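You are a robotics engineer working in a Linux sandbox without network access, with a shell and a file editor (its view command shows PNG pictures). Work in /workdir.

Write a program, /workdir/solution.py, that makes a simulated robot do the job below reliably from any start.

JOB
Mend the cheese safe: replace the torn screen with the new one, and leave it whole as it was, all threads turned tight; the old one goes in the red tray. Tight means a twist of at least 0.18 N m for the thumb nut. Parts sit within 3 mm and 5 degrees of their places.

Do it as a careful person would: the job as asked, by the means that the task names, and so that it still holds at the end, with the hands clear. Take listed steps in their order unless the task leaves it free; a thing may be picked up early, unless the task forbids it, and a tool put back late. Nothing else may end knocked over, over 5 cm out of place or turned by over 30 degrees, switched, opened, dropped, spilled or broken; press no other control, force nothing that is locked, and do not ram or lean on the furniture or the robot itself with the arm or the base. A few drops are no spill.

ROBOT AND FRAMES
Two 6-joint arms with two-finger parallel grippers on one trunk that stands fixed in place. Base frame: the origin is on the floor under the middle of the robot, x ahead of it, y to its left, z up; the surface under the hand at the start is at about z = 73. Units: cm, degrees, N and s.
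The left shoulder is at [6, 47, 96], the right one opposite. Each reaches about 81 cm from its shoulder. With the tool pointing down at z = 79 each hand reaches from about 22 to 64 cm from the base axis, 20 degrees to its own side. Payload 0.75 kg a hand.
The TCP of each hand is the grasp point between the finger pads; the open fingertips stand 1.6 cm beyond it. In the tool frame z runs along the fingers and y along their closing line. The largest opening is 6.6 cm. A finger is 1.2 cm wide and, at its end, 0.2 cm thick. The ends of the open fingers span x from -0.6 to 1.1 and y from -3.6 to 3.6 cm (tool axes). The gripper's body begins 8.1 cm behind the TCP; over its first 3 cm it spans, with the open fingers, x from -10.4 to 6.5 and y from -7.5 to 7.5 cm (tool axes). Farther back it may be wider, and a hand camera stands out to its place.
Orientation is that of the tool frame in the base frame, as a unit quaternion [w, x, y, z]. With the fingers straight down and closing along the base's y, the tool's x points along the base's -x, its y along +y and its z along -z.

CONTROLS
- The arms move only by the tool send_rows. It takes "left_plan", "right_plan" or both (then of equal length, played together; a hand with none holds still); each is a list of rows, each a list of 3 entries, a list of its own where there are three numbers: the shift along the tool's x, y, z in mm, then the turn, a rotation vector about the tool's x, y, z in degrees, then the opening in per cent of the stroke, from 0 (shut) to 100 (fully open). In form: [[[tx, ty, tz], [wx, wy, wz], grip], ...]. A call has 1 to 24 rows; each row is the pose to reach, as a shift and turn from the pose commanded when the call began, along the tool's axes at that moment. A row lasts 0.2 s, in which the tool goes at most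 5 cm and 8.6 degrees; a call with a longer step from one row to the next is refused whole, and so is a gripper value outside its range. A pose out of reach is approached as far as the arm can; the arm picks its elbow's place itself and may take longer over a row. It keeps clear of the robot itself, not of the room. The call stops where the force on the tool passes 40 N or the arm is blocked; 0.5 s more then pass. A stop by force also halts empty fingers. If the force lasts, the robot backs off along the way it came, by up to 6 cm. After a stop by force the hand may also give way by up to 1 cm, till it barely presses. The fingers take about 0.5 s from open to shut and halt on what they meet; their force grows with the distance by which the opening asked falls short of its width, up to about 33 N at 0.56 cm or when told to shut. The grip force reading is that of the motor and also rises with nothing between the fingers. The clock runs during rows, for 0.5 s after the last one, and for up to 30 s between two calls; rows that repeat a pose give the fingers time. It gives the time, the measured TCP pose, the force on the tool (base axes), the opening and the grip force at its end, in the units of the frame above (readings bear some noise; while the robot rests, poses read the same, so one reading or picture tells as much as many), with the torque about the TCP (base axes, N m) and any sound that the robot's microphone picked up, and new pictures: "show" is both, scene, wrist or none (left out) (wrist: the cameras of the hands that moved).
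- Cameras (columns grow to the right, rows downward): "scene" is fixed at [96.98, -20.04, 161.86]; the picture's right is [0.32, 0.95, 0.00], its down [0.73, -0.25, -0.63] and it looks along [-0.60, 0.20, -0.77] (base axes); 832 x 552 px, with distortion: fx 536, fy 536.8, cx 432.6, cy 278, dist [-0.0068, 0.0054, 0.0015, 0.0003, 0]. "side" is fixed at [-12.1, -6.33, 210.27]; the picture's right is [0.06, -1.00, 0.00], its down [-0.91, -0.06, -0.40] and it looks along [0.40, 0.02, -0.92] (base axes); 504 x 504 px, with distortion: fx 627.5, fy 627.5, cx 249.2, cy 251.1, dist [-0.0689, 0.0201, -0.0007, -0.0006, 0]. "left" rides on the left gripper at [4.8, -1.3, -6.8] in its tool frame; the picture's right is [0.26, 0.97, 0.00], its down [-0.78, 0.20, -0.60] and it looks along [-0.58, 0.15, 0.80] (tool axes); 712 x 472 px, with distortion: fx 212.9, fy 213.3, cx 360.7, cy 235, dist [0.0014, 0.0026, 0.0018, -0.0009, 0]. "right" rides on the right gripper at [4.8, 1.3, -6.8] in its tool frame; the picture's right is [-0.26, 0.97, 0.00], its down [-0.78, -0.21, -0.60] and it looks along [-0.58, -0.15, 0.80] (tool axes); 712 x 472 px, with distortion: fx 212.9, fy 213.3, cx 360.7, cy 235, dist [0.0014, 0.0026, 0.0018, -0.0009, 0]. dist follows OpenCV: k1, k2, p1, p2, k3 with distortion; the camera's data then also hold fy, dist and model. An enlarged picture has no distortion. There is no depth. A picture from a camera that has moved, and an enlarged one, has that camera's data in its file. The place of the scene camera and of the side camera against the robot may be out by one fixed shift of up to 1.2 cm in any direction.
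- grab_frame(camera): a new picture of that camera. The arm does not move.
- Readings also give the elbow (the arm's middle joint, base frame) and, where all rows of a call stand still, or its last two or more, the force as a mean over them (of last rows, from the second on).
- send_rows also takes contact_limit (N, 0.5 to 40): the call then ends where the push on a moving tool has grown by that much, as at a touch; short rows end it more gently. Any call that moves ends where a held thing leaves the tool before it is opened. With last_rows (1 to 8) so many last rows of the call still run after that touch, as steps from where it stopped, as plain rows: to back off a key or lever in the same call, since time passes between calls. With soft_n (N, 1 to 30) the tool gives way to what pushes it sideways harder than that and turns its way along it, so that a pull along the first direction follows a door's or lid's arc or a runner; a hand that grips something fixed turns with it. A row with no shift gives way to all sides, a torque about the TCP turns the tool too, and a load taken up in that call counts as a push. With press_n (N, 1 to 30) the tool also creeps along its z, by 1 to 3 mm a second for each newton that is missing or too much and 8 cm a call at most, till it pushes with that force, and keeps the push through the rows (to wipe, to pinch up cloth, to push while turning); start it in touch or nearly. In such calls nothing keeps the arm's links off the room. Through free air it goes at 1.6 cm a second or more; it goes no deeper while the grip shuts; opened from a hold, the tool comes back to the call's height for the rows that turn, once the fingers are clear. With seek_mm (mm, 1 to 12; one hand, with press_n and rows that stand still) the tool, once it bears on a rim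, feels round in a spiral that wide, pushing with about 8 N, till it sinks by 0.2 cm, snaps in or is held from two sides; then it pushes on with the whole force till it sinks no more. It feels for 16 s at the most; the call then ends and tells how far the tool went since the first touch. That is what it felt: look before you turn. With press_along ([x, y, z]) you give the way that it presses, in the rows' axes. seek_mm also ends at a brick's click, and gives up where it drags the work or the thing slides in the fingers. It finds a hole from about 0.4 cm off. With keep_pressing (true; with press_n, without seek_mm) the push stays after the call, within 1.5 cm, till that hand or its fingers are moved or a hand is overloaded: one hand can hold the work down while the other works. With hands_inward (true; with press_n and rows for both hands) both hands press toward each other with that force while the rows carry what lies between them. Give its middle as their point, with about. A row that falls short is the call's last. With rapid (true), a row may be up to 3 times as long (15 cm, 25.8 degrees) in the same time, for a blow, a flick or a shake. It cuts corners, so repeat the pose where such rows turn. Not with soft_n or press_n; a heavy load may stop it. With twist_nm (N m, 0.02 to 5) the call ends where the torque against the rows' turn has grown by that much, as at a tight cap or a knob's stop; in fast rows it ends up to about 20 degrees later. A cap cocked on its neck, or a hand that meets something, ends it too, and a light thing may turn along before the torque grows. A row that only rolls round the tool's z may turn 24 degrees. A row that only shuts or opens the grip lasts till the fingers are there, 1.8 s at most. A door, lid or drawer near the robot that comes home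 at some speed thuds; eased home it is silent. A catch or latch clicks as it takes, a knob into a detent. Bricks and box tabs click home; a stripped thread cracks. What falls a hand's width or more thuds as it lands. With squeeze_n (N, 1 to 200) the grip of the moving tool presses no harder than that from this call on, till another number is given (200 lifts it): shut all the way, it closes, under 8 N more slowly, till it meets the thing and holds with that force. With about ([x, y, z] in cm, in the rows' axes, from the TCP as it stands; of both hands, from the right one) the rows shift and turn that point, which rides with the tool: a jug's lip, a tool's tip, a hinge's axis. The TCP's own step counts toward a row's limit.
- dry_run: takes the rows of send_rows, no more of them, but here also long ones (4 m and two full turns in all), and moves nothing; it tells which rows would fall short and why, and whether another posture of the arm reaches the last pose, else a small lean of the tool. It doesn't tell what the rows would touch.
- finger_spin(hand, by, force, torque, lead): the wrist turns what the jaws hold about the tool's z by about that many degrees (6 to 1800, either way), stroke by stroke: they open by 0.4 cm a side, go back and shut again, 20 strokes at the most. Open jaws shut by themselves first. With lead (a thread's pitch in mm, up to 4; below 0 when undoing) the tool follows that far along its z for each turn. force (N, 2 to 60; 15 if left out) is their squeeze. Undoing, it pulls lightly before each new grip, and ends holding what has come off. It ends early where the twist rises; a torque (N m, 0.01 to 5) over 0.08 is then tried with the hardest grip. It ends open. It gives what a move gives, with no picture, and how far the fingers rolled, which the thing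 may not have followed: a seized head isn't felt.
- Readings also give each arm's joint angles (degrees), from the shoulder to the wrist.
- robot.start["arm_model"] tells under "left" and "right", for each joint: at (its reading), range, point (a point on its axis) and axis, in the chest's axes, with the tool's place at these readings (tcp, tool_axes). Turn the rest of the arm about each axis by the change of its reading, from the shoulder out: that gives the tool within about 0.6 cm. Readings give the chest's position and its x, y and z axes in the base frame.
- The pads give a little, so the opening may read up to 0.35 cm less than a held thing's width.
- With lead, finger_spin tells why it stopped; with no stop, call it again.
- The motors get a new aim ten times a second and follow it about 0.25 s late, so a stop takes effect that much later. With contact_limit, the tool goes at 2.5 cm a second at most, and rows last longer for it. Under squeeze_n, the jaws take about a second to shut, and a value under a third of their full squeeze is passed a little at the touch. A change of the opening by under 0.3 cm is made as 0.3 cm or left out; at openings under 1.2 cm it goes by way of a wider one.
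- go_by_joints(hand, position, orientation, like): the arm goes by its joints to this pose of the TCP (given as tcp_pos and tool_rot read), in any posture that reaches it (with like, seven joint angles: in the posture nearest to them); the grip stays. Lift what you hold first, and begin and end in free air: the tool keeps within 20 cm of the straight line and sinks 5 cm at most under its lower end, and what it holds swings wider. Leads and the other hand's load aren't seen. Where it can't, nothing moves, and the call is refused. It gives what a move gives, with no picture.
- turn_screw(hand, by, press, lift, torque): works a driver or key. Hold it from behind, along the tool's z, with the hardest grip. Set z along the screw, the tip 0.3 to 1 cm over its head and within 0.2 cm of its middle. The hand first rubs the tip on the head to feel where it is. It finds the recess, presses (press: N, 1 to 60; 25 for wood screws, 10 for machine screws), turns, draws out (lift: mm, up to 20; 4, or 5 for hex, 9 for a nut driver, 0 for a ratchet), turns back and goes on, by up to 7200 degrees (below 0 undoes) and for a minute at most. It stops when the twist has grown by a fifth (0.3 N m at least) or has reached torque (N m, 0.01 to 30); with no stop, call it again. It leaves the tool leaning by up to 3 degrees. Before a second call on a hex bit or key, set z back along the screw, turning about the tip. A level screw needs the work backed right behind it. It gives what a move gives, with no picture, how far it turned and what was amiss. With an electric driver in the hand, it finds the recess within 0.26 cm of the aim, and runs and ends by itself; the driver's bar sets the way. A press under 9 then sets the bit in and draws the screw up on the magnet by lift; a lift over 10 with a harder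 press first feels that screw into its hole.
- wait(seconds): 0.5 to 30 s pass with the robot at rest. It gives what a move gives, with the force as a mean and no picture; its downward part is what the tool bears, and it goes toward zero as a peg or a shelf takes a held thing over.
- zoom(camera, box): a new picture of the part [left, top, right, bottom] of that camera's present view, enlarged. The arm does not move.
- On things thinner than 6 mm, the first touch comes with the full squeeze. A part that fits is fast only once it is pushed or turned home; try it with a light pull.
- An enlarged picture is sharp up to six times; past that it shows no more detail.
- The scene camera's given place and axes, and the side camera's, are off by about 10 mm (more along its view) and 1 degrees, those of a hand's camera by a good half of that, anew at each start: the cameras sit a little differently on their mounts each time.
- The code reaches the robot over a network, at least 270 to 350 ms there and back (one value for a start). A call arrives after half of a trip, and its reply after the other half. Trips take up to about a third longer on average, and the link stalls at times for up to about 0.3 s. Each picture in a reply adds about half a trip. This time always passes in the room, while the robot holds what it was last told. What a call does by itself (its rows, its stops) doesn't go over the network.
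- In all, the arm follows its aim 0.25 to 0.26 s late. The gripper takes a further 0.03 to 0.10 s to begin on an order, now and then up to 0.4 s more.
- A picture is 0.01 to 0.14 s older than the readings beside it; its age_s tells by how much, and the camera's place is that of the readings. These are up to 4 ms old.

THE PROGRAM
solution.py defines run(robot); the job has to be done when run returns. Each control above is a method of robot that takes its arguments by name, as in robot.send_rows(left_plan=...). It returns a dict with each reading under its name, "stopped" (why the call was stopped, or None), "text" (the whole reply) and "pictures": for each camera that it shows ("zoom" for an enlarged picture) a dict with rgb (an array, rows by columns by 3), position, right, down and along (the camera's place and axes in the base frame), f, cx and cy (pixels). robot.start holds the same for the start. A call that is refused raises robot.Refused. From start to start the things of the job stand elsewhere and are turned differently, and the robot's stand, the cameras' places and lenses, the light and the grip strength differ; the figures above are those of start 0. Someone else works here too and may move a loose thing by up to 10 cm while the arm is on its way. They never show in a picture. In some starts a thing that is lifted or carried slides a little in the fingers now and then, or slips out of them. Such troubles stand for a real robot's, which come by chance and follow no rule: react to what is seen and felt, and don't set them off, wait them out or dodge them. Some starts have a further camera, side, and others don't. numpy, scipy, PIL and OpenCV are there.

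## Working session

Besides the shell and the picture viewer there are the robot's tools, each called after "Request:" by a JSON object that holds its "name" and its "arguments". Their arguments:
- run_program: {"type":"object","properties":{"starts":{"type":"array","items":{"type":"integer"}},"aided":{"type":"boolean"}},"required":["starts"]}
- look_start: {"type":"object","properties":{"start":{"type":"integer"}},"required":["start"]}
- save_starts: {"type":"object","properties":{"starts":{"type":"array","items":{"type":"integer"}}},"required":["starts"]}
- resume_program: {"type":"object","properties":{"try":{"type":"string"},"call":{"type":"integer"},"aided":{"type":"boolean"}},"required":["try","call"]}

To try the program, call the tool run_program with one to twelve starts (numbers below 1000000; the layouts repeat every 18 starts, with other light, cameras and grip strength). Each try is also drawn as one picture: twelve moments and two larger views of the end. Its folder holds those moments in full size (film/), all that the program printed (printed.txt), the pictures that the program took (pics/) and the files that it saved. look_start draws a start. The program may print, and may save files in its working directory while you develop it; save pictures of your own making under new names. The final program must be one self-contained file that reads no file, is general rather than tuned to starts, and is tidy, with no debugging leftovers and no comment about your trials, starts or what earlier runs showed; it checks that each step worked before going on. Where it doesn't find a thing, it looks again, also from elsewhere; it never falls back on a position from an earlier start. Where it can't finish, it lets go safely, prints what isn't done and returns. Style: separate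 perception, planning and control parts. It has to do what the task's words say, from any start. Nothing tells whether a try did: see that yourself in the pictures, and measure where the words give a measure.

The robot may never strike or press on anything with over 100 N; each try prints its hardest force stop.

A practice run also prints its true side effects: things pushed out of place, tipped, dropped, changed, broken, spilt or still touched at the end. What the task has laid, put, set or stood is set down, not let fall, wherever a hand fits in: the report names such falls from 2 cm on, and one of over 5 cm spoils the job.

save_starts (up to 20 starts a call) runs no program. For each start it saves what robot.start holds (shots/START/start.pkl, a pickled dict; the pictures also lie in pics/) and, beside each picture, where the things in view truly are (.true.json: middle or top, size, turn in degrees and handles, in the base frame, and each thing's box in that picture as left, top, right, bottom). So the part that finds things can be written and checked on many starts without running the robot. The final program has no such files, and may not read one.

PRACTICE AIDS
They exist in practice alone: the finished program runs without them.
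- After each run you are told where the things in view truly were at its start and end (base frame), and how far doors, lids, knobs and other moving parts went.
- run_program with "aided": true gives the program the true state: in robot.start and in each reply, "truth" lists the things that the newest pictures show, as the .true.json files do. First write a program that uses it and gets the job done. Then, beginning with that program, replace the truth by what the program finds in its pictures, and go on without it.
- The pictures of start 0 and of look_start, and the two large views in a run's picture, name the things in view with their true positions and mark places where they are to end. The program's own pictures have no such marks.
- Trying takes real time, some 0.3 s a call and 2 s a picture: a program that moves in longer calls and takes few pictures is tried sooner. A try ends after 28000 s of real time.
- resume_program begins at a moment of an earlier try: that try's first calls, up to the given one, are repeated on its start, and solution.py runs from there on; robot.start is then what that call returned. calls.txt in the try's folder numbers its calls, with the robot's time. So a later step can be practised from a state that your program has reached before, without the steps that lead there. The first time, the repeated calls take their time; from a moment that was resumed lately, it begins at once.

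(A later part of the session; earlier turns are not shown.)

```bash
cd /workdir && cat src/i_job.py | sed -n 1,330p
```

```text
# ======================================================================== the job

# One turn of a seated nut: the twist at each step, and whether the jaws rode over the knurl of a nut that stood still.
Nip = namedtuple("Nip", "twists slipped")


class Job(Crew):
    """The steps of the mending, in their order. Each can be taken up again from wherever it was broken off."""
    TOUR = [(0, 20, 0, 16), (35, 25, 60, 14), (0, 10, 130, 13), (-35, 25, 0, 14), (0, 15, -70, 13),
            (0, 15, -130, 13), (0, 35, 0, 15)]
    NUTS = ("first nut", "second nut")
    TIGHT, FIRM = 0.18, 0.5
    FALLEN = (2, 2, 0.6, 8, 8, 12)

    def __init__(self, robot):
        super().__init__(robot)
        self.slot, self.studs, self.lost = None, {}, {}
        self.undone, self.nips = dict.fromkeys(self.NUTS, 0.0), {nut: [] for nut in self.NUTS}

    def steps(self):
        first, second = self.NUTS
        return [("find the safe", self.find_safe), ("find the new screen and the tray", self.find_rest),
                ("take off the first nut", self.take_off, first), ("take off the second nut", self.take_off, second),
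                ("take off the roof", self.take_off_roof), ("pull out the torn screen", self.pull_screen),
                ("lay the torn screen in the tray", self.lay_screen), ("put in the new screen", self.put_in_screen),
                ("put the roof back", self.put_on_roof),
                ("screw the second nut back on", self.screw_on, second),
                ("screw the first nut back on", self.screw_on, first), ("draw the hands clear", self.retire)]

    def mend(self):
        """Do the steps, as far as they can be done. Returns the titles of those that were not."""
        steps, undone = self.steps(), []
        for index, (title, step, *args) in enumerate(steps):
            try:
                self.attempt(step, *args)
            except Exception as trouble:
                print(f"Could not {title}: {trouble}.")
                self.let_go()
                if (step not in (self.lay_screen, self.screw_on) or self.parent("torn screen") == "safe"
                        or any(arm.loaded for arm in self.arms.values())):
                    return undone + [title for title, *_ in steps[index:]]
                undone.append(title)
        return undone

    def parent(self, name):
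        return self.world.things[name].parent

    # -------------------------------------------------------------------- setbacks

    def attempt(self, step, *args):
        """Do a step; after a setback, get clear, find what has gone astray and do it again."""
        for tries_left in range(4, -1, -1):
            try:
                for name in list(self.lost):
                    self.find_again(name)
                return step(*args)
            except Trouble as trouble:
                NOTE("SETBACK", repr(trouble))
                self.take_stock(trouble)
                if not tries_left:
                    raise

    def take_stock(self, trouble):
        """Note what has slipped from a hand or has been moved, and get the hands clear."""
        world, reply = self.world, self.robot.wait(seconds=0.5)
        self.plan.setbacks += 1
        if isinstance(trouble, Moved) and self.parent(trouble.name) not in OTHER:
            self.lost.update({name: world.pose(name) for name in (world.root(trouble.name), trouble.name)})
        for side, arm in self.arms.items():
            arm.take_in(reply)
            if arm.empty or not arm.loaded:
                arm.loaded = False
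                for name in world.held(side):
                    self.lost[name] = world.pose(name)
                    world.put(name, "table", self.AWAY, np.zeros(6))
        for side in OTHER:
            with suppress(Trouble):
                self.withdraw(side)

    def seats(self, name):
        """The places in other things where a part may sit."""
        if name in self.studs:
            return [("safe", self.studs[name] @ shift(z=THREAD))]
        if name == "roof":
            return [("safe", ROOF_SEAT)]
        if name in ("torn screen", "new screen"):
            return [("safe", SLOTS[self.slot])] + [("holder", HOLDER_SLOT)] * (name == "new screen")
        return []

    def sits(self, name, parent, seat):
        """Whether two views show a part in a seat."""
        world = self.world
        world.put(name, parent, seat, (0.1, 0.1, 0.3, 1, 1, 0.3))
        seen = [world.observe(picture, name, search=True) for picture in islice(self.views(name), 2)]
        x, y, z = (inv(seat) @ world.within(parent, name))[:3, 3]
        return bool(seen) and all(seen) and max(abs(x), abs(y), z) < 0.45

    def find_again(self, name):
        """Find a thing that has been moved or has slipped from a hand."""
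        world, last = self.world, self.lost[name]
        seats = [(parent, seat) for parent, seat in self.seats(name)
                 if norm((world.pose(parent) @ seat - last)[:2, 3]) < 12]
        if name == "holder":
            world.forget("new screen")
            self.find_holder(near(last[:3, 3], 30))
        elif not any(self.sits(name, *seat) for seat in seats):
            self.find_near(name, inv(world.pose("table")) @ last)
        NOTE("found", name, self.parent(name), step_of(world.pose(name)), tilt(world.pose(name)))
        del self.lost[name]

    def find_near(self, name, last):
        """Search round a thing's last pose over the table. A part may also have fallen on the safe."""
        world, shape = self.world, self.world.shape(name)
        top = AHEAD if self.plan.bare is None else inland(self.plan.bare) > 0
        areas, spread, level = {0: near(last[:3, 3], 45) & top}, on_table(2, 5), 0
        if name not in ("safe", "tray"):
            areas[ROOF_TOP], spread = near(world.pose("safe")[:3, 3], 10), self.FALLEN
            level = world.ground(last[:3, 3], name)
        roofed = name == "safe" and "roof" in world.things and self.parent("roof") == "safe"
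        try:
            self.find(name, ROOFED_SAFE if roofed else shape, areas, spread, [footing(last, shape, level)])
        finally:
            world.reshape(name, shape)
        pose = world.within("table", name)
        if shape is NUT:
            pose = levelled(pose) if tilt(pose) < 20 else pose
        elif shape is not SCREEN:
            pose = pose @ frame(rot_z(90 * round((heading(last[:3, 0]) - heading(pose[:3, 0])) / 90)))
        world.put(name, "table", pose, np.divide(spread, 10), pivot=footing(pose, shape, pose[2, 3]))

    def let_go(self):
        """Put down what the hands hold and draw them clear, as far as that can be done."""
        self.lost.clear()
        for side in OTHER:
            for name in self.world.held(side):
                with suppress(Trouble):
                    self.park(name)
        for side in OTHER:
            with suppress(Trouble):
                self.retire(side)

    # -------------------------------------------------------------------- looking round

    def find_safe(self):
        """Find the safe, and learn the arms' and cameras' errors by looking at it from many sides."""
        world = self.world
        self.find("safe", SHUT_SAFE, {0: AHEAD})
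        for side in self.plan.by_distance(world.pose("safe")[:3, 3]):
            self.retire(OTHER[side])
            for index, (swing, lean, roll, distance) in enumerate(self.TOUR):
                middle = apply(world.pose("safe"), (0, 0, ROOF_TOP))
                picture = self.regard(side, middle, distance, bearings=[self.plan.bearing(side, middle) + swing],
                                      leans=range(lean, 58, 3), rolls=[roll])
                if picture:
                    if index == 0:
                        world.balance(picture)
                    if index in (0, 3):
                        world.observe(picture, side)
                    if not world.observe(picture, "safe", search=index < 3):
                        self.confirm(picture, "safe")
        self.retire()
        for camera in set(world.cameras) - set(OTHER):
            picture = self.look(camera)
            world.observe(picture, "safe", search=True)
            world.balance(picture)
        world.reshape("safe", ROOFED_SAFE)
        self.studs = dict(zip(self.NUTS, sorted(STUDS, key=lambda stud: -min(
            norm((world.pose("safe") @ stud)[:3, 3] - arm.shoulder) for arm in world.arms.values()))))
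        for nut, stud in self.studs.items():
            world.put(nut, "safe", stud, (0.08, 0.08, 0.02, 0, 0, 0), NUT)

    def find_holder(self, area):
        self.find("holder", FULL_HOLDER, {0: area})
        self.world.reshape("holder", HOLDER)
        self.world.put("new screen", "holder", HOLDER_SLOT, (0.1, 0.1, 0.05, 0, 1.5, 0.3), SCREEN)

    def find_rest(self):
        """Find the new screen and the tray, and set aside some of the bare table for the roof."""
        world = self.world
        area = AHEAD & ~near(world.pose("safe")[:3, 3], 11)
        world.forget("new screen")
        self.find_holder(area)
        self.find("tray", TRAY, {0: area})
        self.retire()
        for camera in set(world.cameras) - set(OTHER):
            picture = self.look(camera)
            for name in ("tray", "holder", "new screen"):
                world.observe(picture, name, search=name != "new screen")
        self.plan.bare = bare_table(self.survey())
        world.put("roof", "safe", ROOF_SEAT, np.zeros(6), ROOF)
        hold = self.plan.upright_hold(knob_grip, "roof", self.roof_parking, self.NUTS)
        world.forget("roof")
        if hold is None:
            raise Trouble("there is no room on the table for the roof")
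        place = inv(world.pose("table")) @ hold[-1]
        world.put("room for the roof", "table", place, np.zeros(6), Shape([], ROOF.bulk, []))

    # -------------------------------------------------------------------- loose parts

    def take(self, name, grip, goal, width):
        """Take a round part in a grip that can bring it to a goal. Returns the hand and the goal's place."""
        if self.parent(name) in OTHER:
            self.park(name)
        for _ in range(5):
            hold = tilt(self.world.pose(name)) < 20 and self.plan.upright_hold(grip, name, goal)
            if hold:
                side, yaw, lean, place = hold
                NOTE("take", name, side, yaw, lean)
                self.lift(side, name, lambda pose: unturned(pose) @ grip(yaw, lean), width)
                return side, place
            if name in self.NUTS:
                self.stand_up(name)
            elif goal != self.roof_parking:
                self.move_roof()
        raise Trouble(f"neither hand can take the {name}")

    def park(self, name):
        """Put a held thing on the bare table: upright if the hand can do that, else as it hangs."""
        world, side, shape = self.world, self.parent(name), self.world.shape(name)
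        self.feel(side, name)
        for rest in (shape.rests[0], resting(shape.bulk, world.pose(name)[:3, :3])):
            place = self.plan.parking(side, name, world.within(name, side), rest)
            if place is not None:
                self.set_down(side, name, place)
                return self.confirm(self.look(side), name)
        raise Trouble(f"there is no room on the table for the {name}")

    def stand_up(self, nut):
        """Move a nut that lies awkwardly to a handy place, turning it upright as far as one go allows."""
        (side, yaw, lean, place), lying = self.plan.righting(nut), self.world.pose(nut)
        NOTE("right", nut, side, yaw, lean, tilt(lying), tilt(place))
        grip = inv(lying) @ lying_nut_grip(lying, yaw, lean)
        width = np.ptp(np.vstack([solid.corners for solid in NUT.solids]) @ grip[:3, 1])
        self.lift(side, nut, lambda pose: lying_nut_grip(pose, yaw, lean), width)
        self.set_down(side, nut, place, grip)
        self.lost[nut] = self.world.pose(nut)
        self.find_again(nut)

    # -------------------------------------------------------------------- nuts

    def height(self, nut):
        """How far a nut stands over the roof."""
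        return self.world.within("safe", nut)[2, 3] - ROOF_TOP

    def begin_strokes(self, nut):
        """Bring one hand round a nut, with the other bearing on the roof so that the safe stays put."""
        world, plan = self.world, self.plan.strokes(nut)
        NOTE("plan", plan.side, plan.lean, plan.yaws[0], plan.yaws[-1])
        helper = self.arms[OTHER[plan.side]]
        self.retire(plan.side)
        helper.open_to(0)
        self.travel(helper.side, shift(z=4) @ world.pose("safe") @ plan.helper)
        self.confirm(self.look(helper.side), "safe")
        helper.go(shift(z=0.8) @ world.pose("safe") @ plan.helper, 1.0)
        self.steady(plan)
        self.approach(plan.side, nut, lambda _: self.on_nut(nut, plan, np.median(plan.yaws)), 4.0)
        return plan

    def steady(self, plan):
        self.arms[OTHER[plan.side]].go(shift(z=-1.0) @ self.world.pose("safe") @ plan.helper, 0.3, free=False)

    def end_strokes(self, plan):
        self.arms[OTHER[plan.side]].rise(3, 0.8, free=False)
        self.retire(OTHER[plan.side])

    def on_nut(self, nut, plan, yaw):
        return shift(*self.world.pose(nut)[:3, 3]) @ nut_grip(yaw, plan.lean, self.height(nut))

    def swing(self, nut, plan, last):
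        """Let go of a nut and go round it with open fingers, then see where it stands."""
        arm, pace, middle = self.arms[plan.side], 8 if plan.lean else 20, np.median(plan.yaws)
        first = middle + wrap(heading(arm.pose[:3, 1]) - 90 - middle)
        arm.open_to(4.0)
        yaws = np.linspace(first, last, int(abs(last - first) / pace) + 2)[1:]
        arm.send(arm.commands_for([self.on_nut(nut, plan, yaw) for yaw in yaws], 1.2 * pace), rapid=True, show="wrist")
        self.world.belief.loosen(nut, (0.01, 0.01, 0.1, 0, 0, 0))
        self.confirm(self.world.picture(plan.side, arm.reply["pictures"][plan.side]), nut)
        arm.settle(self.on_nut(nut, plan, last), 0.25, 0.25, 3)

    def homeward(self, nut, home):
        """A small shift that steers a nut, and with it the safe, back towards its place."""
        stray = (home - self.world.pose(nut)[:3, 3]) * (1, 1, 0)
        return stray * 0.45 / max(norm(stray), 0.45)

    def stroke(self, nut, plan, first, last, home, press=0.0, **guard):
        """Take hold of a nut and turn it along its thread."""
        arm, pace = self.arms[plan.side], 8 if plan.lean else 20
        self.swing(nut, plan, first)
        stray = self.homeward(nut, home) - press * UP
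        poses = [shift(*stray * min(1, 3 * share) + UP * PITCH * share * (last - first) / 360)
                 @ self.on_nut(nut, plan, first + share * (last - first))
                 for share in np.linspace(0, 1, int(abs(last - first) / pace) + 2)[1:]]
        commands = [arm.command] + arm.commands_for(poses, 1.2 * pace)
        arm.send(commands + commands[-1:], [0.0] * (len(commands) + 1), False, rapid=True, **guard)
        NOTE("stroke", nut, round(self.height(nut), 2), stray, arm.twist, arm.reading("force"), arm.opening)
        if arm.opening < NUT_WIDTH / 2:
            raise Moved(nut)

    def take_off(self, nut):
        world = self.world
        if self.parent(nut) == "safe":
            plan = self.begin_strokes(nut)
            arm, home = self.arms[plan.side], world.pose(nut)[:3, 3]
            while self.undone[nut] < THREAD + 0.3 * PITCH or self.height(nut) < THREAD / 2:
                if self.undone[nut] > 3 * THREAD:
                    raise Trouble(f"the {nut} does not come loose")
                self.stroke(nut, plan, plan.yaws[0], plan.yaws[-1], home)
                self.undone[nut] += PITCH * np.ptp(plan.yaws) / 360
            self.undone[nut] = THREAD - PITCH
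            self.swing(nut, plan, np.median(plan.yaws))
            self.grasp(plan.side, nut, NUT_WIDTH)
            arm.draw_up(1.8, 0.3)
            arm.go(self.plan.overhead(plan.side, arm.pose, arm.pose[2, 3] + 3), 1.0)
            self.end_strokes(plan)
        if self.parent(nut) in OTHER:
            self.park(nut)
        if world.ground(world.pose(nut)[:3, 3], nut) > 0:
            self.stand_up(nut)

    def put_on(self, nut):
        world, stud = self.world, nut + " stud"

        def goal(side, grip, spare):
            top = world.pose(stud)[:3, 3] + (0, 0, THREAD)
            yaws = self.plan.bearing(side, top) - heading(-grip[:3, 0]) + np.array([0, -20, 20, -40, 40])
            return self.plan.setting(side, grip, [frame(rot_z(yaw), top) for yaw in yaws], 2.5, [nut, stud], spare)

        if self.parent(nut) != "safe":
            world.put(stud, "safe", self.studs[nut], (0.1, 0.1, 0, 0, 0, 0), STUD)
            side, place = self.take(nut, nut_grip, goal, NUT_WIDTH)
```

```bash
cd /workdir && cat src/i_job.py | sed -n 330,600p
```

```text
            side, place = self.take(nut, nut_grip, goal, NUT_WIDTH)
            turn = (inv(world.pose("safe")) @ place)[:3, :3]

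            def over_stud(height):
                return frame(turn, apply(world.within("safe", stud), (0, 0, height)))

            self.present(side, nut, over_stud(STUD_TOP - ROOF_TOP))
            self.fit_in(side, nut, over_stud(STUD_TOP - ROOF_TOP), NUT_FITTING)
            self.push_home(side, nut, over_stud(THREAD))
            self.arms[side].open_to(4.2)
            world.put(nut, "safe", unturned(over_stud(THREAD)), (0.08, 0.08, 0.1, 0, 0, 0))
            self.arms[side].rise(4, 1.0)
            if not world.observe(self.look(side), nut):
                raise Moved(nut)
        world.forget(stud)

    def nip(self, nut, plan, home, friction):
        """Turn a seated nut on in small steps with the hardest grip, till that slips."""
        arm, first, twists, openings = self.arms[plan.side], plan.yaws[-1], [], []
        self.swing(nut, plan, first)
        arm.shut()
        steer = shift(*self.homeward(nut, home))
        for yaw in first - np.arange(5, min(np.ptp(plan.yaws), 46), 5):
            arm.send(arm.commands_for([steer @ self.on_nut(nut, plan, yaw)]) * 2, free=False)
            twists.append((arm.twist - friction) / np.cos(np.radians(plan.lean)))
            openings.append(arm.opening)
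            past_peak = twists[-1] < max(twists) - 0.1 > 0.1 or openings[-1] < max(openings) - 0.1
            if past_peak or sum(twist > self.FIRM for twist in twists) == 2:
                break
        NOTE("nip", nut, self.height(nut), friction, np.array(twists), plan.lean, np.ptp(openings))
        return Nip(twists, np.ptp(openings) > 0.015)

    def is_tight(self, nut):
        """Whether a nut has held against the hardest grip often enough. One reading of the twist is too unsure."""
        twists = np.array([twist for nip in self.nips[nut] for twist in nip.twists])
        slips = sum(nip.slipped for nip in self.nips[nut])
        return sum(twists > self.FIRM) >= 4 or slips >= (3 if sum(twists > self.TIGHT + 0.01) >= 16 else 10)

    def run_down(self, nut, plan, home, frictions):
        """Turn a nut on by one stroke. Returns whether it met its seat; if not, the stroke tells of the friction."""
        arm, press = self.arms[plan.side], 0.3 * (self.height(nut) > THREAD - 1.5 * PITCH)
        try:
            self.stroke(nut, plan, plan.yaws[-1], plan.yaws[0], home, press, twist_nm=0.12)
        except Stopped:
            if "torque" not in arm.reply["stopped"]:
                raise
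            self.steady(plan)
            return True
        if arm.twist > np.median(frictions) + 0.1 and self.height(nut) < 2 * PITCH:
            return True
        frictions.append(arm.twist)
        return False

    def screw_on(self, nut):
        """Put a nut on, run it down and make it tight."""
        self.put_on(nut)
        plan = self.begin_strokes(nut)
        home, frictions, nips = self.world.pose(nut)[:3, 3], [0.17], self.nips[nut]
        while not self.is_tight(nut):
            if len(frictions) * np.ptp(plan.yaws) > 720 * THREAD / PITCH or len(nips) > 27:
                raise Trouble(f"the {nut} does not get tight")
            seated = nips and (nips[-1].slipped or max(nips[-1].twists) > self.TIGHT / 2)
            if seated or self.run_down(nut, plan, home, frictions):
                nips.append(self.nip(nut, plan, home, np.median(frictions)))
        self.swing(nut, plan, np.median(plan.yaws))
        self.arms[plan.side].rise(4, 1.0)
        self.end_strokes(plan)
        if self.height(nut) > THREAD / 2:
            raise Trouble(f"the {nut} has seized above the roof")

    # -------------------------------------------------------------------- roof

    def roof_parking(self, side, grip, _):
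        return self.plan.parking(side, "roof", grip)

    def move_roof(self):
        """Bring the roof to a handy place on the table."""
        side, place = self.take("roof", knob_grip, self.roof_parking, KNOB_WIDTH)
        self.world.belief.loosen("safe", on_table(0.2, 1))
        self.set_down(side, "roof", place)
        self.confirm(self.look(side), "roof")

    def take_off_roof(self):
        world = self.world
        if "roof" not in world.things:
            world.forget("room for the roof")
            world.put("roof", "safe", ROOF_SEAT, (0.05, 0.05, 0.01, 0, 0, 0.3), ROOF)
            world.reshape("safe", open_safe())
        if self.parent("roof") in OTHER:
            self.park("roof")
        if self.parent("roof") == "safe" or world.ground(world.pose("roof")[:3, 3], "roof") > 0:
            self.move_roof()

    def put_on_roof(self):
        world = self.world

        def goal(side, grip, spare):
            bearing = self.plan.bearing(side, world.pose("safe")[:3, 3])
            places = [world.pose("safe") @ ROOF_SEAT @ frame(rot_z(turn)) for turn in (0, 180)]
            places.sort(key=lambda place: abs(wrap(heading(-(place @ grip)[:3, 0]) - bearing)))
            return self.plan.setting(side, grip, places, 3.5, ["roof"], spare)

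        if self.parent("roof") != "safe":
            side, place = self.take("roof", knob_grip, goal, KNOB_WIDTH)
            seat = ROOF_SEAT @ frame(rot_z(180 * round(heading((inv(world.pose("safe")) @ place)[:3, 0]) / 180)))
            mouth = shift(z=STUD_TOP - POST_TOP) @ seat
            self.present(side, "roof", mouth)
            self.fit_in(side, "roof", mouth, ROOF_FITTING)
            self.push_home(side, "roof", seat)
            self.arms[side].open_to(4.6)
            world.put("roof", "safe", seat, (0.1, 0.1, 0.1, 0.5, 0.5, 0.5))
            self.arms[side].rise(3, 1.0)
            self.confirm(self.look(side), "roof")
            NOTE("seated", step_of(inv(seat) @ world.within("safe", "roof")))
        world.forget("roof")
        world.reshape("safe", ROOFED_SAFE)
        world.belief.loosen("safe", on_table(0.15, 0.6))

    # -------------------------------------------------------------------- screens

    def find_tear(self):
        """Look at the screens, the nearest first, till one shows a tear from two sides."""
        world = self.world
        for slot in sorted(range(4), key=lambda slot: (world.pose("safe") @ SLOTS[slot])[0, 3]):
            areas = []
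            for swing in ((-25, 25), (-10, 10), (-40, 0))[self.plan.setbacks % 3]:
                mesh = world.pose("safe") @ SLOTS[slot] @ shift(z=8)
                facing = heading(mesh[:3, 0] * np.sign(mesh[0, 0] + 1e-6))
                for side in self.plan.by_distance(mesh[:3, 3]):
                    self.retire(OTHER[side])
                    picture = self.regard(side, mesh[:3, 3], 15, bearings=[facing + swing, facing + 180 + swing],
                                          leans=(25, 15, 35, 45))
                    if picture:
                        self.confirm(picture, "safe")
                        areas.append(tear_area(world, picture, slot))
                        break
            NOTE("tear", slot, np.array(areas))
            if areas and min(areas) > 1:
                return slot
        raise Trouble("no screen shows a tear")

    def pull_screen(self):
        world, name = self.world, "torn screen"
        if self.slot is None:
            self.slot = self.find_tear()
            world.reshape("safe", open_safe(self.slot))
            world.put(name, "safe", SLOTS[self.slot], (0.04, 0.04, 0.03, 0, 0, 0), SCREEN)
        if self.parent(name) != "safe":
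            return
        for side in self.plan.by_distance(world.pose("tray")[:3, 3])[::-1]:
            grip = self.plan.screen_hold(side, [self.plan.slot_stand(self.slot)])
            if grip is not None:
                break
        else:
            raise Trouble("neither hand can pull the torn screen out")
        self.draw_out(side, name, grip, SCREEN_LIFT)

    def draw_out(self, side, name, grip, height):
        """Take a standing screen by its top bar and draw it up out of its grooves."""
        self.retire(OTHER[side])
        self.approach(side, name, lambda pose: pose @ grip, 3.0)
        self.grasp(side, name, SCREEN_THICK)
        self.arms[side].draw_up(height, 0.7 if height > 5 else 0.5)
        self.feel(side, name)

    def pass_over(self, name, grips):
        """Pass a screen from the hand that holds it to the other, which takes it in one of some grips."""
        world, giver = self.world, self.arms[self.parent(name)]
        taker = self.arms[OTHER[giver.side]]
        place, grip = self.plan.handover(giver.side, world.within(name, giver.side), grips)
        self.retire(taker.side)
        self.travel(giver.side, self.holding(giver.side, name, place))
        self.feel(giver.side, name)
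        taker.open_to(4.0)
        self.travel(taker.side, world.pose(name) @ grip @ shift(z=-7))
        world.track_held(name, [self.look(side) for side in (giver.side, taker.side, "scene")])
        for depth in (3, 0):
            taker.go(world.pose(name) @ grip @ shift(z=-depth), 1.0)
            world.observe(self.look(taker.side), name)
        taker.settle(world.pose(name) @ grip, 0.15, 0.15, 3)
        self.grasp(taker.side, name, SCREEN_THICK)
        giver.open_to(4.0)
        giver.go(giver.pose @ shift(z=-5), 1.0)
        self.retire(giver.side)
        if grip[2, 3] < 3:
            world.hold(name, taker.side, world.within(taker.side, name) @ UPSIDE_DOWN, World.IN_HAND)

    def ready(self, name, use, grips):
        """Pass a screen between the hands till `use` has a plan for a hand and its grip. Returns hand and plan.

        `grips` gives the grips in which a hand may take it over.
        """
        if self.parent(name) not in OTHER:
            raise Trouble(f"the {name} has fallen flat, so that the fingers cannot get hold of it")
        for _ in range(4):
            side = self.parent(name)
            self.feel(side, name)
            plan = use(side, self.world.within(name, side))
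            if plan is not None:
                return side, plan
            self.pass_over(name, grips(OTHER[side]))
        raise Trouble(f"no grip on the {name} will do")

    def in_tray(self, name):
        middle = apply(self.world.within("tray", name), (0, 0, SCREEN_TALL / 2))
        return self.parent(name) == "table" and abs(middle).max() < 3

    def lay_screen(self):
        world, name = self.world, "torn screen"
        self.pull_screen()
        if self.in_tray(name):
            return
        for _ in range(2):
            side, (entry, path) = self.ready(name, self.plan.laying, lambda _: SIDE_GRIPS)
            self.retire(OTHER[side])
            self.travel(side, entry[0])
            self.confirm(self.look(side), "tray")
        arm = self.arms[side]
        for pose, pace in zip(entry[1:], (1.0, 0.5, 0.3)):
            arm.go(pose, pace, free=pace == 1.0)
        arm.open_to(4.0)
        self.lost[name] = world.pose("tray") @ ON_ITS_BACK
        world.put(name, "table", self.AWAY, np.zeros(6))
        arm.follow(path, free=False)
        self.find_again(name)
        if not self.in_tray(name):
            raise Trouble("the torn screen has missed the tray")

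    def put_in_screen(self):
        world, name = self.world, "new screen"

        def grips(taker):
            best, grip = self.plan.entry_hold(self.slot, name, (taker, OTHER[taker]))
            return [grip, UPSIDE_DOWN @ grip] if best == taker else SIDE_GRIPS

        if self.parent(name) == "holder":
            side, grip = self.plan.entry_hold(self.slot, name, self.plan.by_distance(world.pose(name)[:3, 3]))
            NOTE("hold", side, step_of(grip))
            self.draw_out(side, name, grip, 3)
            self.withdraw(side)
        if self.parent(name) != "safe":
            side, end = self.ready(name, partial(self.plan.entry, self.slot), grips)
            mouth = shift(z=POST_TOP - end[2, 3]) @ end
            self.present(side, name, mouth, 2.0)
            self.fit_in(side, name, mouth, SCREEN_FITTING)
            self.push_home(side, name, end)
            self.arms[side].open_to(2.5)
            seat = shift(z=SLOTS[self.slot][2, 3] - end[2, 3]) @ end
            world.put(name, "safe", seat, (0.05, 0.05, 0.4, 0, 0, 0))
            self.arms[side].rise(5, 1.0)
            self.confirm(self.look(side), name)
            NOTE("seated", step_of(inv(seat) @ world.within("safe", name)))
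        world.forget(name)
        world.reshape("safe", open_safe())


def run(robot):
    undone = Job(robot).mend()
    print("Not done: " + "; ".join(undone) + "." if undone else "The cheese safe is mended.")
```

```bash
cd /workdir && sed -n 335,460p src/f_plan.py; cat runs/051_start305/printed.txt | tail -5; tail -90 runs/051_start305/calls.txt | cut -c1-170 | head -30
```

```text
            usable = (free > 1.9) & (abs(swing) < 80) & (reach < 75)
            spots += [(score[x, y], *GRID[x, y], yaw) for x, y in np.argwhere(usable) if x % 2 == y % 2 == 0]
        return [frame(rot_z(yaw), (x, y, 0)) for _, x, y, yaw in sorted(spots, reverse=True)]

    def parking(self, side, name, grip, rest=np.eye(4)):
        """A place on the bare table for a thing that is held by `grip`, or None. A wide thing may overhang a little."""
        half = extent(self.world.shape(name))[0]
        body = Bulk([(rest, self.world.shape(name).bulk), (rest @ grip, hand(4.5).bulk)])
        room = self.room(side, (name, "table", OTHER[side]))
        if under_hand(rest @ grip) < -0.3:
            return None
        for share, margin in ((1, 3), (0.8, 2.5), (0.65, 1.8)):
            for spot in self.spots(side, heading((rest @ grip)[:3, 1]) - 90, share * half):
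                place = self.world.pose("table") @ spot
                if self.reaches(side, raised(place @ rest @ grip, 0, 8)) and body.gap(place, room) > margin:
                    return place @ rest
        return None

    # -------------------------------------------------------------------- screens

    def screen_hold(self, side, stands):
        """The plainest grip on a screen's top bar with which an arm can lift it out of each of some stands, or None."""
        body, found = Bulk([(np.eye(4), hand(2.5).bulk)]), []
        grips = product(np.arange(-4, 4.1, 1), range(-60, 61, 5), (0, 180))
        for cost, *way in sorted((4 * abs(along) + abs(lean), along, lean, roll) for along, lean, roll in grips):
            if found and cost > found[0][0]:
                break
            grip = bar_grip(*way)
            poses = [self.pose_in(side, stand, grip, body) for stand in stands]
            if all(pose is not None for pose in poses):
                twist = max(abs(self.posture(side, pose @ grip)[5]) for pose in poses)
                found = sorted(found + [(cost + twist / 12, grip)], key=lambda entry: entry[0])
        return found[0][1] if found else None

    def pose_in(self, side, stand, grip, body):
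        """The first of a stand's poses that an arm manages with a screen in some grip."""
        return next((pose for pose in stand.poses if self.reaches(side, raised(pose @ grip, stand.lift, 0), stand.spare)
                     and body.gap(pose @ grip, stand.around) > 0.5), None)

    def slot_stand(self, slot, turns=(0,), short=0.0, spare=0.0):
        """One of the safe's slots as a stand, in which the screen is held `short` of its seat."""
        safe, others = self.world.pose("safe"), ("safe", "torn screen", "new screen", *OTHER)
        screens = [part for other in range(4) if other != slot for part in moved(SCREEN.bulk, SLOTS[other])]
        around = Bulk([(safe, SAFE_FRAME + screens)] + [(self.world.pose(name), self.world.shape(name).bulk)
                                                        for name in self.world.things if name not in others])
        poses = [safe @ SLOTS[slot] @ frame(rot_z(turn), (0, 0, short)) for turn in turns]
        return Stand(poses, SCREEN_LIFT - short, around, spare)

    def entry_stands(self, slot):
        """Ways of putting a screen into a slot, the easiest first."""
        for short, spare in ((0, 2.7), (0, 1.5), (0.7, 2.7), (0, 0.5), (0.7, 0.5), (1.4, 1.5), (1.4, 0), (2.5, 0)):
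            yield self.slot_stand(slot, (0, 180), short, spare)

    def entry_hold(self, slot, name, sides):
        """An arm and a grip that can put a screen into a slot, and take it from the holder if it stands there."""
        pose = self.world.pose(name)
        for stand, side in product(self.entry_stands(slot), sides):
            holder = [Stand([pose], 3, self.room(side, (name, OTHER[side])), 0)] * (self.world.root(name) == "holder")
            grip = self.screen_hold(side, holder + [stand])
            if grip is not None:
                return side, grip
        raise Trouble("neither hand can bring the new screen to the safe")

    def entry(self, slot, side, grip):
        """The pose on the safe down to which an arm can slide a screen that it holds by `grip`, or None."""
        body = Bulk([(np.eye(4), hand(2.5).bulk)])
        if grip[2, 3] > SCREEN_TALL - 2:
            for stand in self.entry_stands(slot):
                pose = self.pose_in(side, stand._replace(spare=stand.spare - 0.4), grip, body)
                if pose is not None:
                    return inv(self.world.pose("safe")) @ pose
        return None

    def handover(self, giver, grip, grips):
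        """A screen's pose between the hands, and the one of some grips in which the other hand takes it there."""
        taker, body = OTHER[giver], Bulk([(np.eye(4), hand(4.0).bulk)])
        loaded, room = self.body(giver), self.room(giver, OTHER)
        grips = [each for each in grips if body.gap(each, Bulk([(grip, hand(4.0).bulk)])) > 2]
        turns = [way * turn for turn in (45, 30, 60, 90, 135, 120, 150, 0, 180) for way in (1, -1)]
        for pitch, x, y, z, turn, yaw in product((0, 40, -40, 90, -90), (36, 42, 30), (0, -6, 6), (105, 109), turns,
                                                 (0, 180)):
            screen = frame(rot([0, pitch, 0]) @ rot_z(yaw) @ rot([turn, 0, 0]), (x, y, z)) @ shift(z=-SCREEN_TALL / 2)
            if self.fits(giver, [screen @ grip, screen @ grip @ shift(z=-5)], loaded, room, 3):
                for each in grips:
                    taking = screen @ each
                    if (self.fits(taker, [taking, taking @ shift(z=-7)], body, room, 3)
                            and abs(self.posture(taker, taking)[5]) < 100):
                        return screen, each
        raise Trouble("the hands cannot pass the screen to each other")

    def laying(self, side, grip):
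        """How a hand that holds a screen by its side lays it in the tray, or None if it cannot.

        Returns the poses that bring the screen's far edge in and stand it on the tray's floor, and those in which
        the open hand lets the near edge down on its lower finger and draws that finger out.
        """
        tray, body = self.world.pose("tray"), Bulk([(np.eye(4), hand(4.0).bulk)])
        room, length = self.room(side, ("tray", "table", OTHER[side])), 2 * SCREEN_HALF
        askew = min((inv(plain) @ grip for plain in SIDE_GRIPS), key=lambda pose: norm(turn_of(pose)))
        if norm(askew[:3, 3]) > 3:
            return None
        facing = self.bearing(side, tray[:3, 3]) - heading(tray[:3, 0])
        ways = sorted(range(0, 360, 90), key=lambda way: abs(wrap(way - facing)))
        far = (0, 0, length - 2 + FINGER_END)
        for share, way, slope, roll in product((1, 0.6, 0.2), ways, (55, 50, 60, 45, 65), (90, -90)):
            hinge = tray @ frame(rot_z(way)) @ shift(TRAY_INSIDE - 0.6, 0, TRAY_FLOOR)

            def leaning(angle, gap):
                edge = hinge @ frame(rot([0, angle, 0])) @ shift(-length) @ frame(rot([0, -angle, 0]))
                return edge @ frame(pointing(0, 90 - slope)) @ shift(-gap / 2, 0, 2 - FINGER_END) @ frame(rot_z(roll))

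            def backed(pose, back, up):
                return shift(*hinge[:3, :3] @ (-back, 0, up)) @ pose

            standing = leaning(slope, SCREEN_THICK) @ frame(rot(share * turn_of(askew)), far)
            standing = standing @ shift(*-apply(inv(askew), far))
            entry = [backed(standing, *step) for step in ((1.5, 5), (1.5, 0.8), (0, 0.6), (0, -0.1))]
            lowest = np.degrees(np.arcsin((0.4 + 2 * np.sin(np.radians(slope))) / length))
            path = [leaning(angle, 4.0) for angle in np.linspace(slope - 7, lowest, 14)]
            path += [backed(path[-1], 0.25 * step, 0.04 * step) for step in range(1, 7)]
            path += [path[-1] @ shift(z=-depth) for depth in (0.5, 1.5, 3, 5, 7)]
            if self.fits(side, entry + path[::4], body, room, 2):
                return entry, path
        return None


The cheese safe is mended.
876 2028.8 s send_rows
877 2035.5 s send_rows
878 2036.7 s send_rows
879 2040.9 s send_rows
880 2047.5 s send_rows
881 2048.7 s send_rows
882 2052.8 s send_rows
883 2060.9 s send_rows
884 2062.1 s send_rows
885 2066.2 s send_rows
886 2074.8 s send_rows
887 2076.0 s send_rows
888 2080.2 s send_rows
889 2086.4 s send_rows
890 2087.5 s send_rows
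891 2091.7 s send_rows
892 2093.6 s send_rows
893 2094.8 s send_rows
894 2096.1 s send_rows
895 2097.3 s send_rows
896 2098.5 s send_rows
897 2099.8 s send_rows
898 2101.2 s send_rows
899 2103.2 s send_rows
900 2104.4 s send_rows
901 2105.7 s send_rows
902 2106.9 s send_rows
903 2108.1 s send_rows
904 2109.4 s send_rows
905 2111.3 s send_rows
```

```bash
cd /workdir && awk '$2>700 && $2<1130' runs/051_start305/calls.txt | grep -v send_rows | cut -c1-60 | tr '\n' ';' | head -c 2500; echo; ls runs/051_start305/pics | grep png | awk -F_ '$1>140 && $1<260' | tr '\n' ' '; sed -n 135,150p src/b_shapes.py
```

```text
302 700.3 s grab_frame;304 703.0 s grab_frame;306 705.6 s grab_frame;308 707.7 s grab_frame;311 711.7 s grab_frame;312 712.3 s grab_frame;314 714.7 s grab_frame;315 715.2 s grab_frame;317 720.3 s grab_frame;318 720.8 s grab_frame;320 726.8 s grab_frame;321 727.3 s grab_frame;324 739.0 s grab_frame;325 739.5 s grab_frame;327 741.9 s grab_frame;328 742.4 s grab_frame;330 744.8 s grab_frame;331 745.3 s grab_frame;333 751.7 s grab_frame;334 752.1 s grab_frame;336 760.7 s grab_frame;337 761.2 s grab_frame;339 769.7 s grab_frame;340 770.2 s grab_frame;342 778.6 s grab_frame;343 779.1 s grab_frame;345 787.7 s grab_frame;346 788.1 s grab_frame;348 796.7 s grab_frame;349 797.2 s grab_frame;351 803.6 s grab_frame;352 804.1 s grab_frame;354 810.6 s grab_frame;355 811.0 s grab_frame;357 817.5 s grab_frame;358 818.0 s grab_frame;360 824.5 s grab_frame;361 824.9 s grab_frame;363 831.4 s grab_frame;364 831.9 s grab_frame;366 838.2 s grab_frame;367 838.7 s grab_frame;369 845.3 s grab_frame;370 845.7 s grab_frame;372 852.3 s grab_frame;373 852.7 s grab_frame;375 859.1 s grab_frame;376 859.5 s grab_frame;378 866.2 s grab_frame;379 866.6 s grab_frame;381 873.2 s grab_frame;382 873.7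 s grab_frame;384 880.2 s grab_frame;385 880.7 s grab_frame;387 887.5 s grab_frame;388 888.0 s grab_frame;390 894.5 s grab_frame;391 895.0 s grab_frame;393 901.6 s grab_frame;394 902.0 s grab_frame;396 908.7 s grab_frame;397 909.2 s grab_frame;399 915.8 s grab_frame;400 916.3 s grab_frame;402 922.9 s grab_frame;403 923.4 s grab_frame;405 929.8 s grab_frame;406 930.3 s grab_frame;408 936.8 s grab_frame;409 937.2 s grab_frame;411 943.8 s grab_frame;412 944.3 s grab_frame;414 950.6 s grab_frame;415 951.1 s grab_frame;417 957.8 s grab_frame;418 958.2 s grab_frame;420 964.7 s grab_frame;421 965.3 s grab_frame;423 971.9 s grab_frame;424 972.4 s grab_frame;426 978.9 s grab_frame;427 979.4 s grab_frame;429 985.9 s grab_frame;430 986.4 s grab_frame;432 992.8 s grab_frame;433 993.3 s grab_frame;435 999.7 s grab_frame;436 1000.2 s grab_frame;438 1006.7 s grab_frame;439 1007.2 s grab_frame;441 1013.7 s grab_frame;442 1014.1 s grab_frame;444 1020.7 s grab_frame;445 1021.2 s grab_frame;447 1027.7 s grab_frame;448 1028.2 s grab_frame;450 1034.7 s grab_frame;451 1035.2 s grab_frame;453 1041.7 s grab_frame;454 1042.2 s grab_frame;456 1048.7 s grab_frame;457 1049.2 s grab_frame;459 1055.6 s grab_frame;460 1056.1 s grab_frame;462 1062.5 s grab_frame;463 1062.9 s grab_frame;465 1066.3 s grab_frame;466 1066.8 s grab_f
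141_right.png 144_right.png 148_right.png 152_right.png 155_right.png 159_right.png 162_right.png 166_right.png 169_right.png 171_right.png 179_right.png 181_right.png 183_right.png 188_right.png 192_right.png 198_left.png 200_left.png 202_left.png 203_left.png 207_left.png 211_left.png 215_left.png 219_left.png 222_left.png 225_left.png 230_left.png 235_left.png 237_left.png 244_left.png 246_left.png 248_left.png 252_left.png 256_left.png 258_left.png               turned([(1.1, 2.2), (1.35, 2.45), (1.35, 3.7), (1.1, 4.0)], "blue"), turned([(1.1, 1), (0.9, 2.3)])],
             [box(span(9.6), span(9.6), (0, 1)), box(span(1.25), span(1.25), (1, 4))],
             marks("blue", 0.5, [(0, 0, 3)]) + marks("pale", 0.5, ring(5, 1) + ring(8.4, 1))
             + marks("pale", -0.3, ring(11, 1)) + marks("blue", -0.6, ring(5, 1)))

SCREEN_THICK, SCREEN_HALF, SCREEN_TALL, SCREEN_LIFT = 0.68, 6.84, 12.9, 14.0
SCREEN = Shape([*(box(span(0.34), span(SCREEN_HALF), z, "blue", 0.08) for z in ((0, 1.5), (11.4, 12.9))),
                *(box(span(0.34), y, (0, 12.9), "blue", 0.08) for y in ((-6.84, -5.34), (5.34, 6.84))),
                box(span(0.04), span(5.4), (1.4, 11.5))],
               [box(span(0.34), span(SCREEN_HALF), (0, SCREEN_TALL))],
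               marks("blue", 1, ring(5.9, 0.7)) + marks("blue", -0.6, ring(3, 0.7) + ring(8.4, 0.7)))
ON_ITS_BACK = resting(SCREEN.bulk, rot([0, -90, 0]))
SCREEN = SCREEN._replace(rests=[frame(rot_z(turn)) @ ON_ITS_BACK for turn in range(0, 180, 15)])
UPSIDE_DOWN = frame(rot([180, 0, 0]), (0, 0, SCREEN_TALL))

# The other frames have their origin on the table, under the thing's middle.
```

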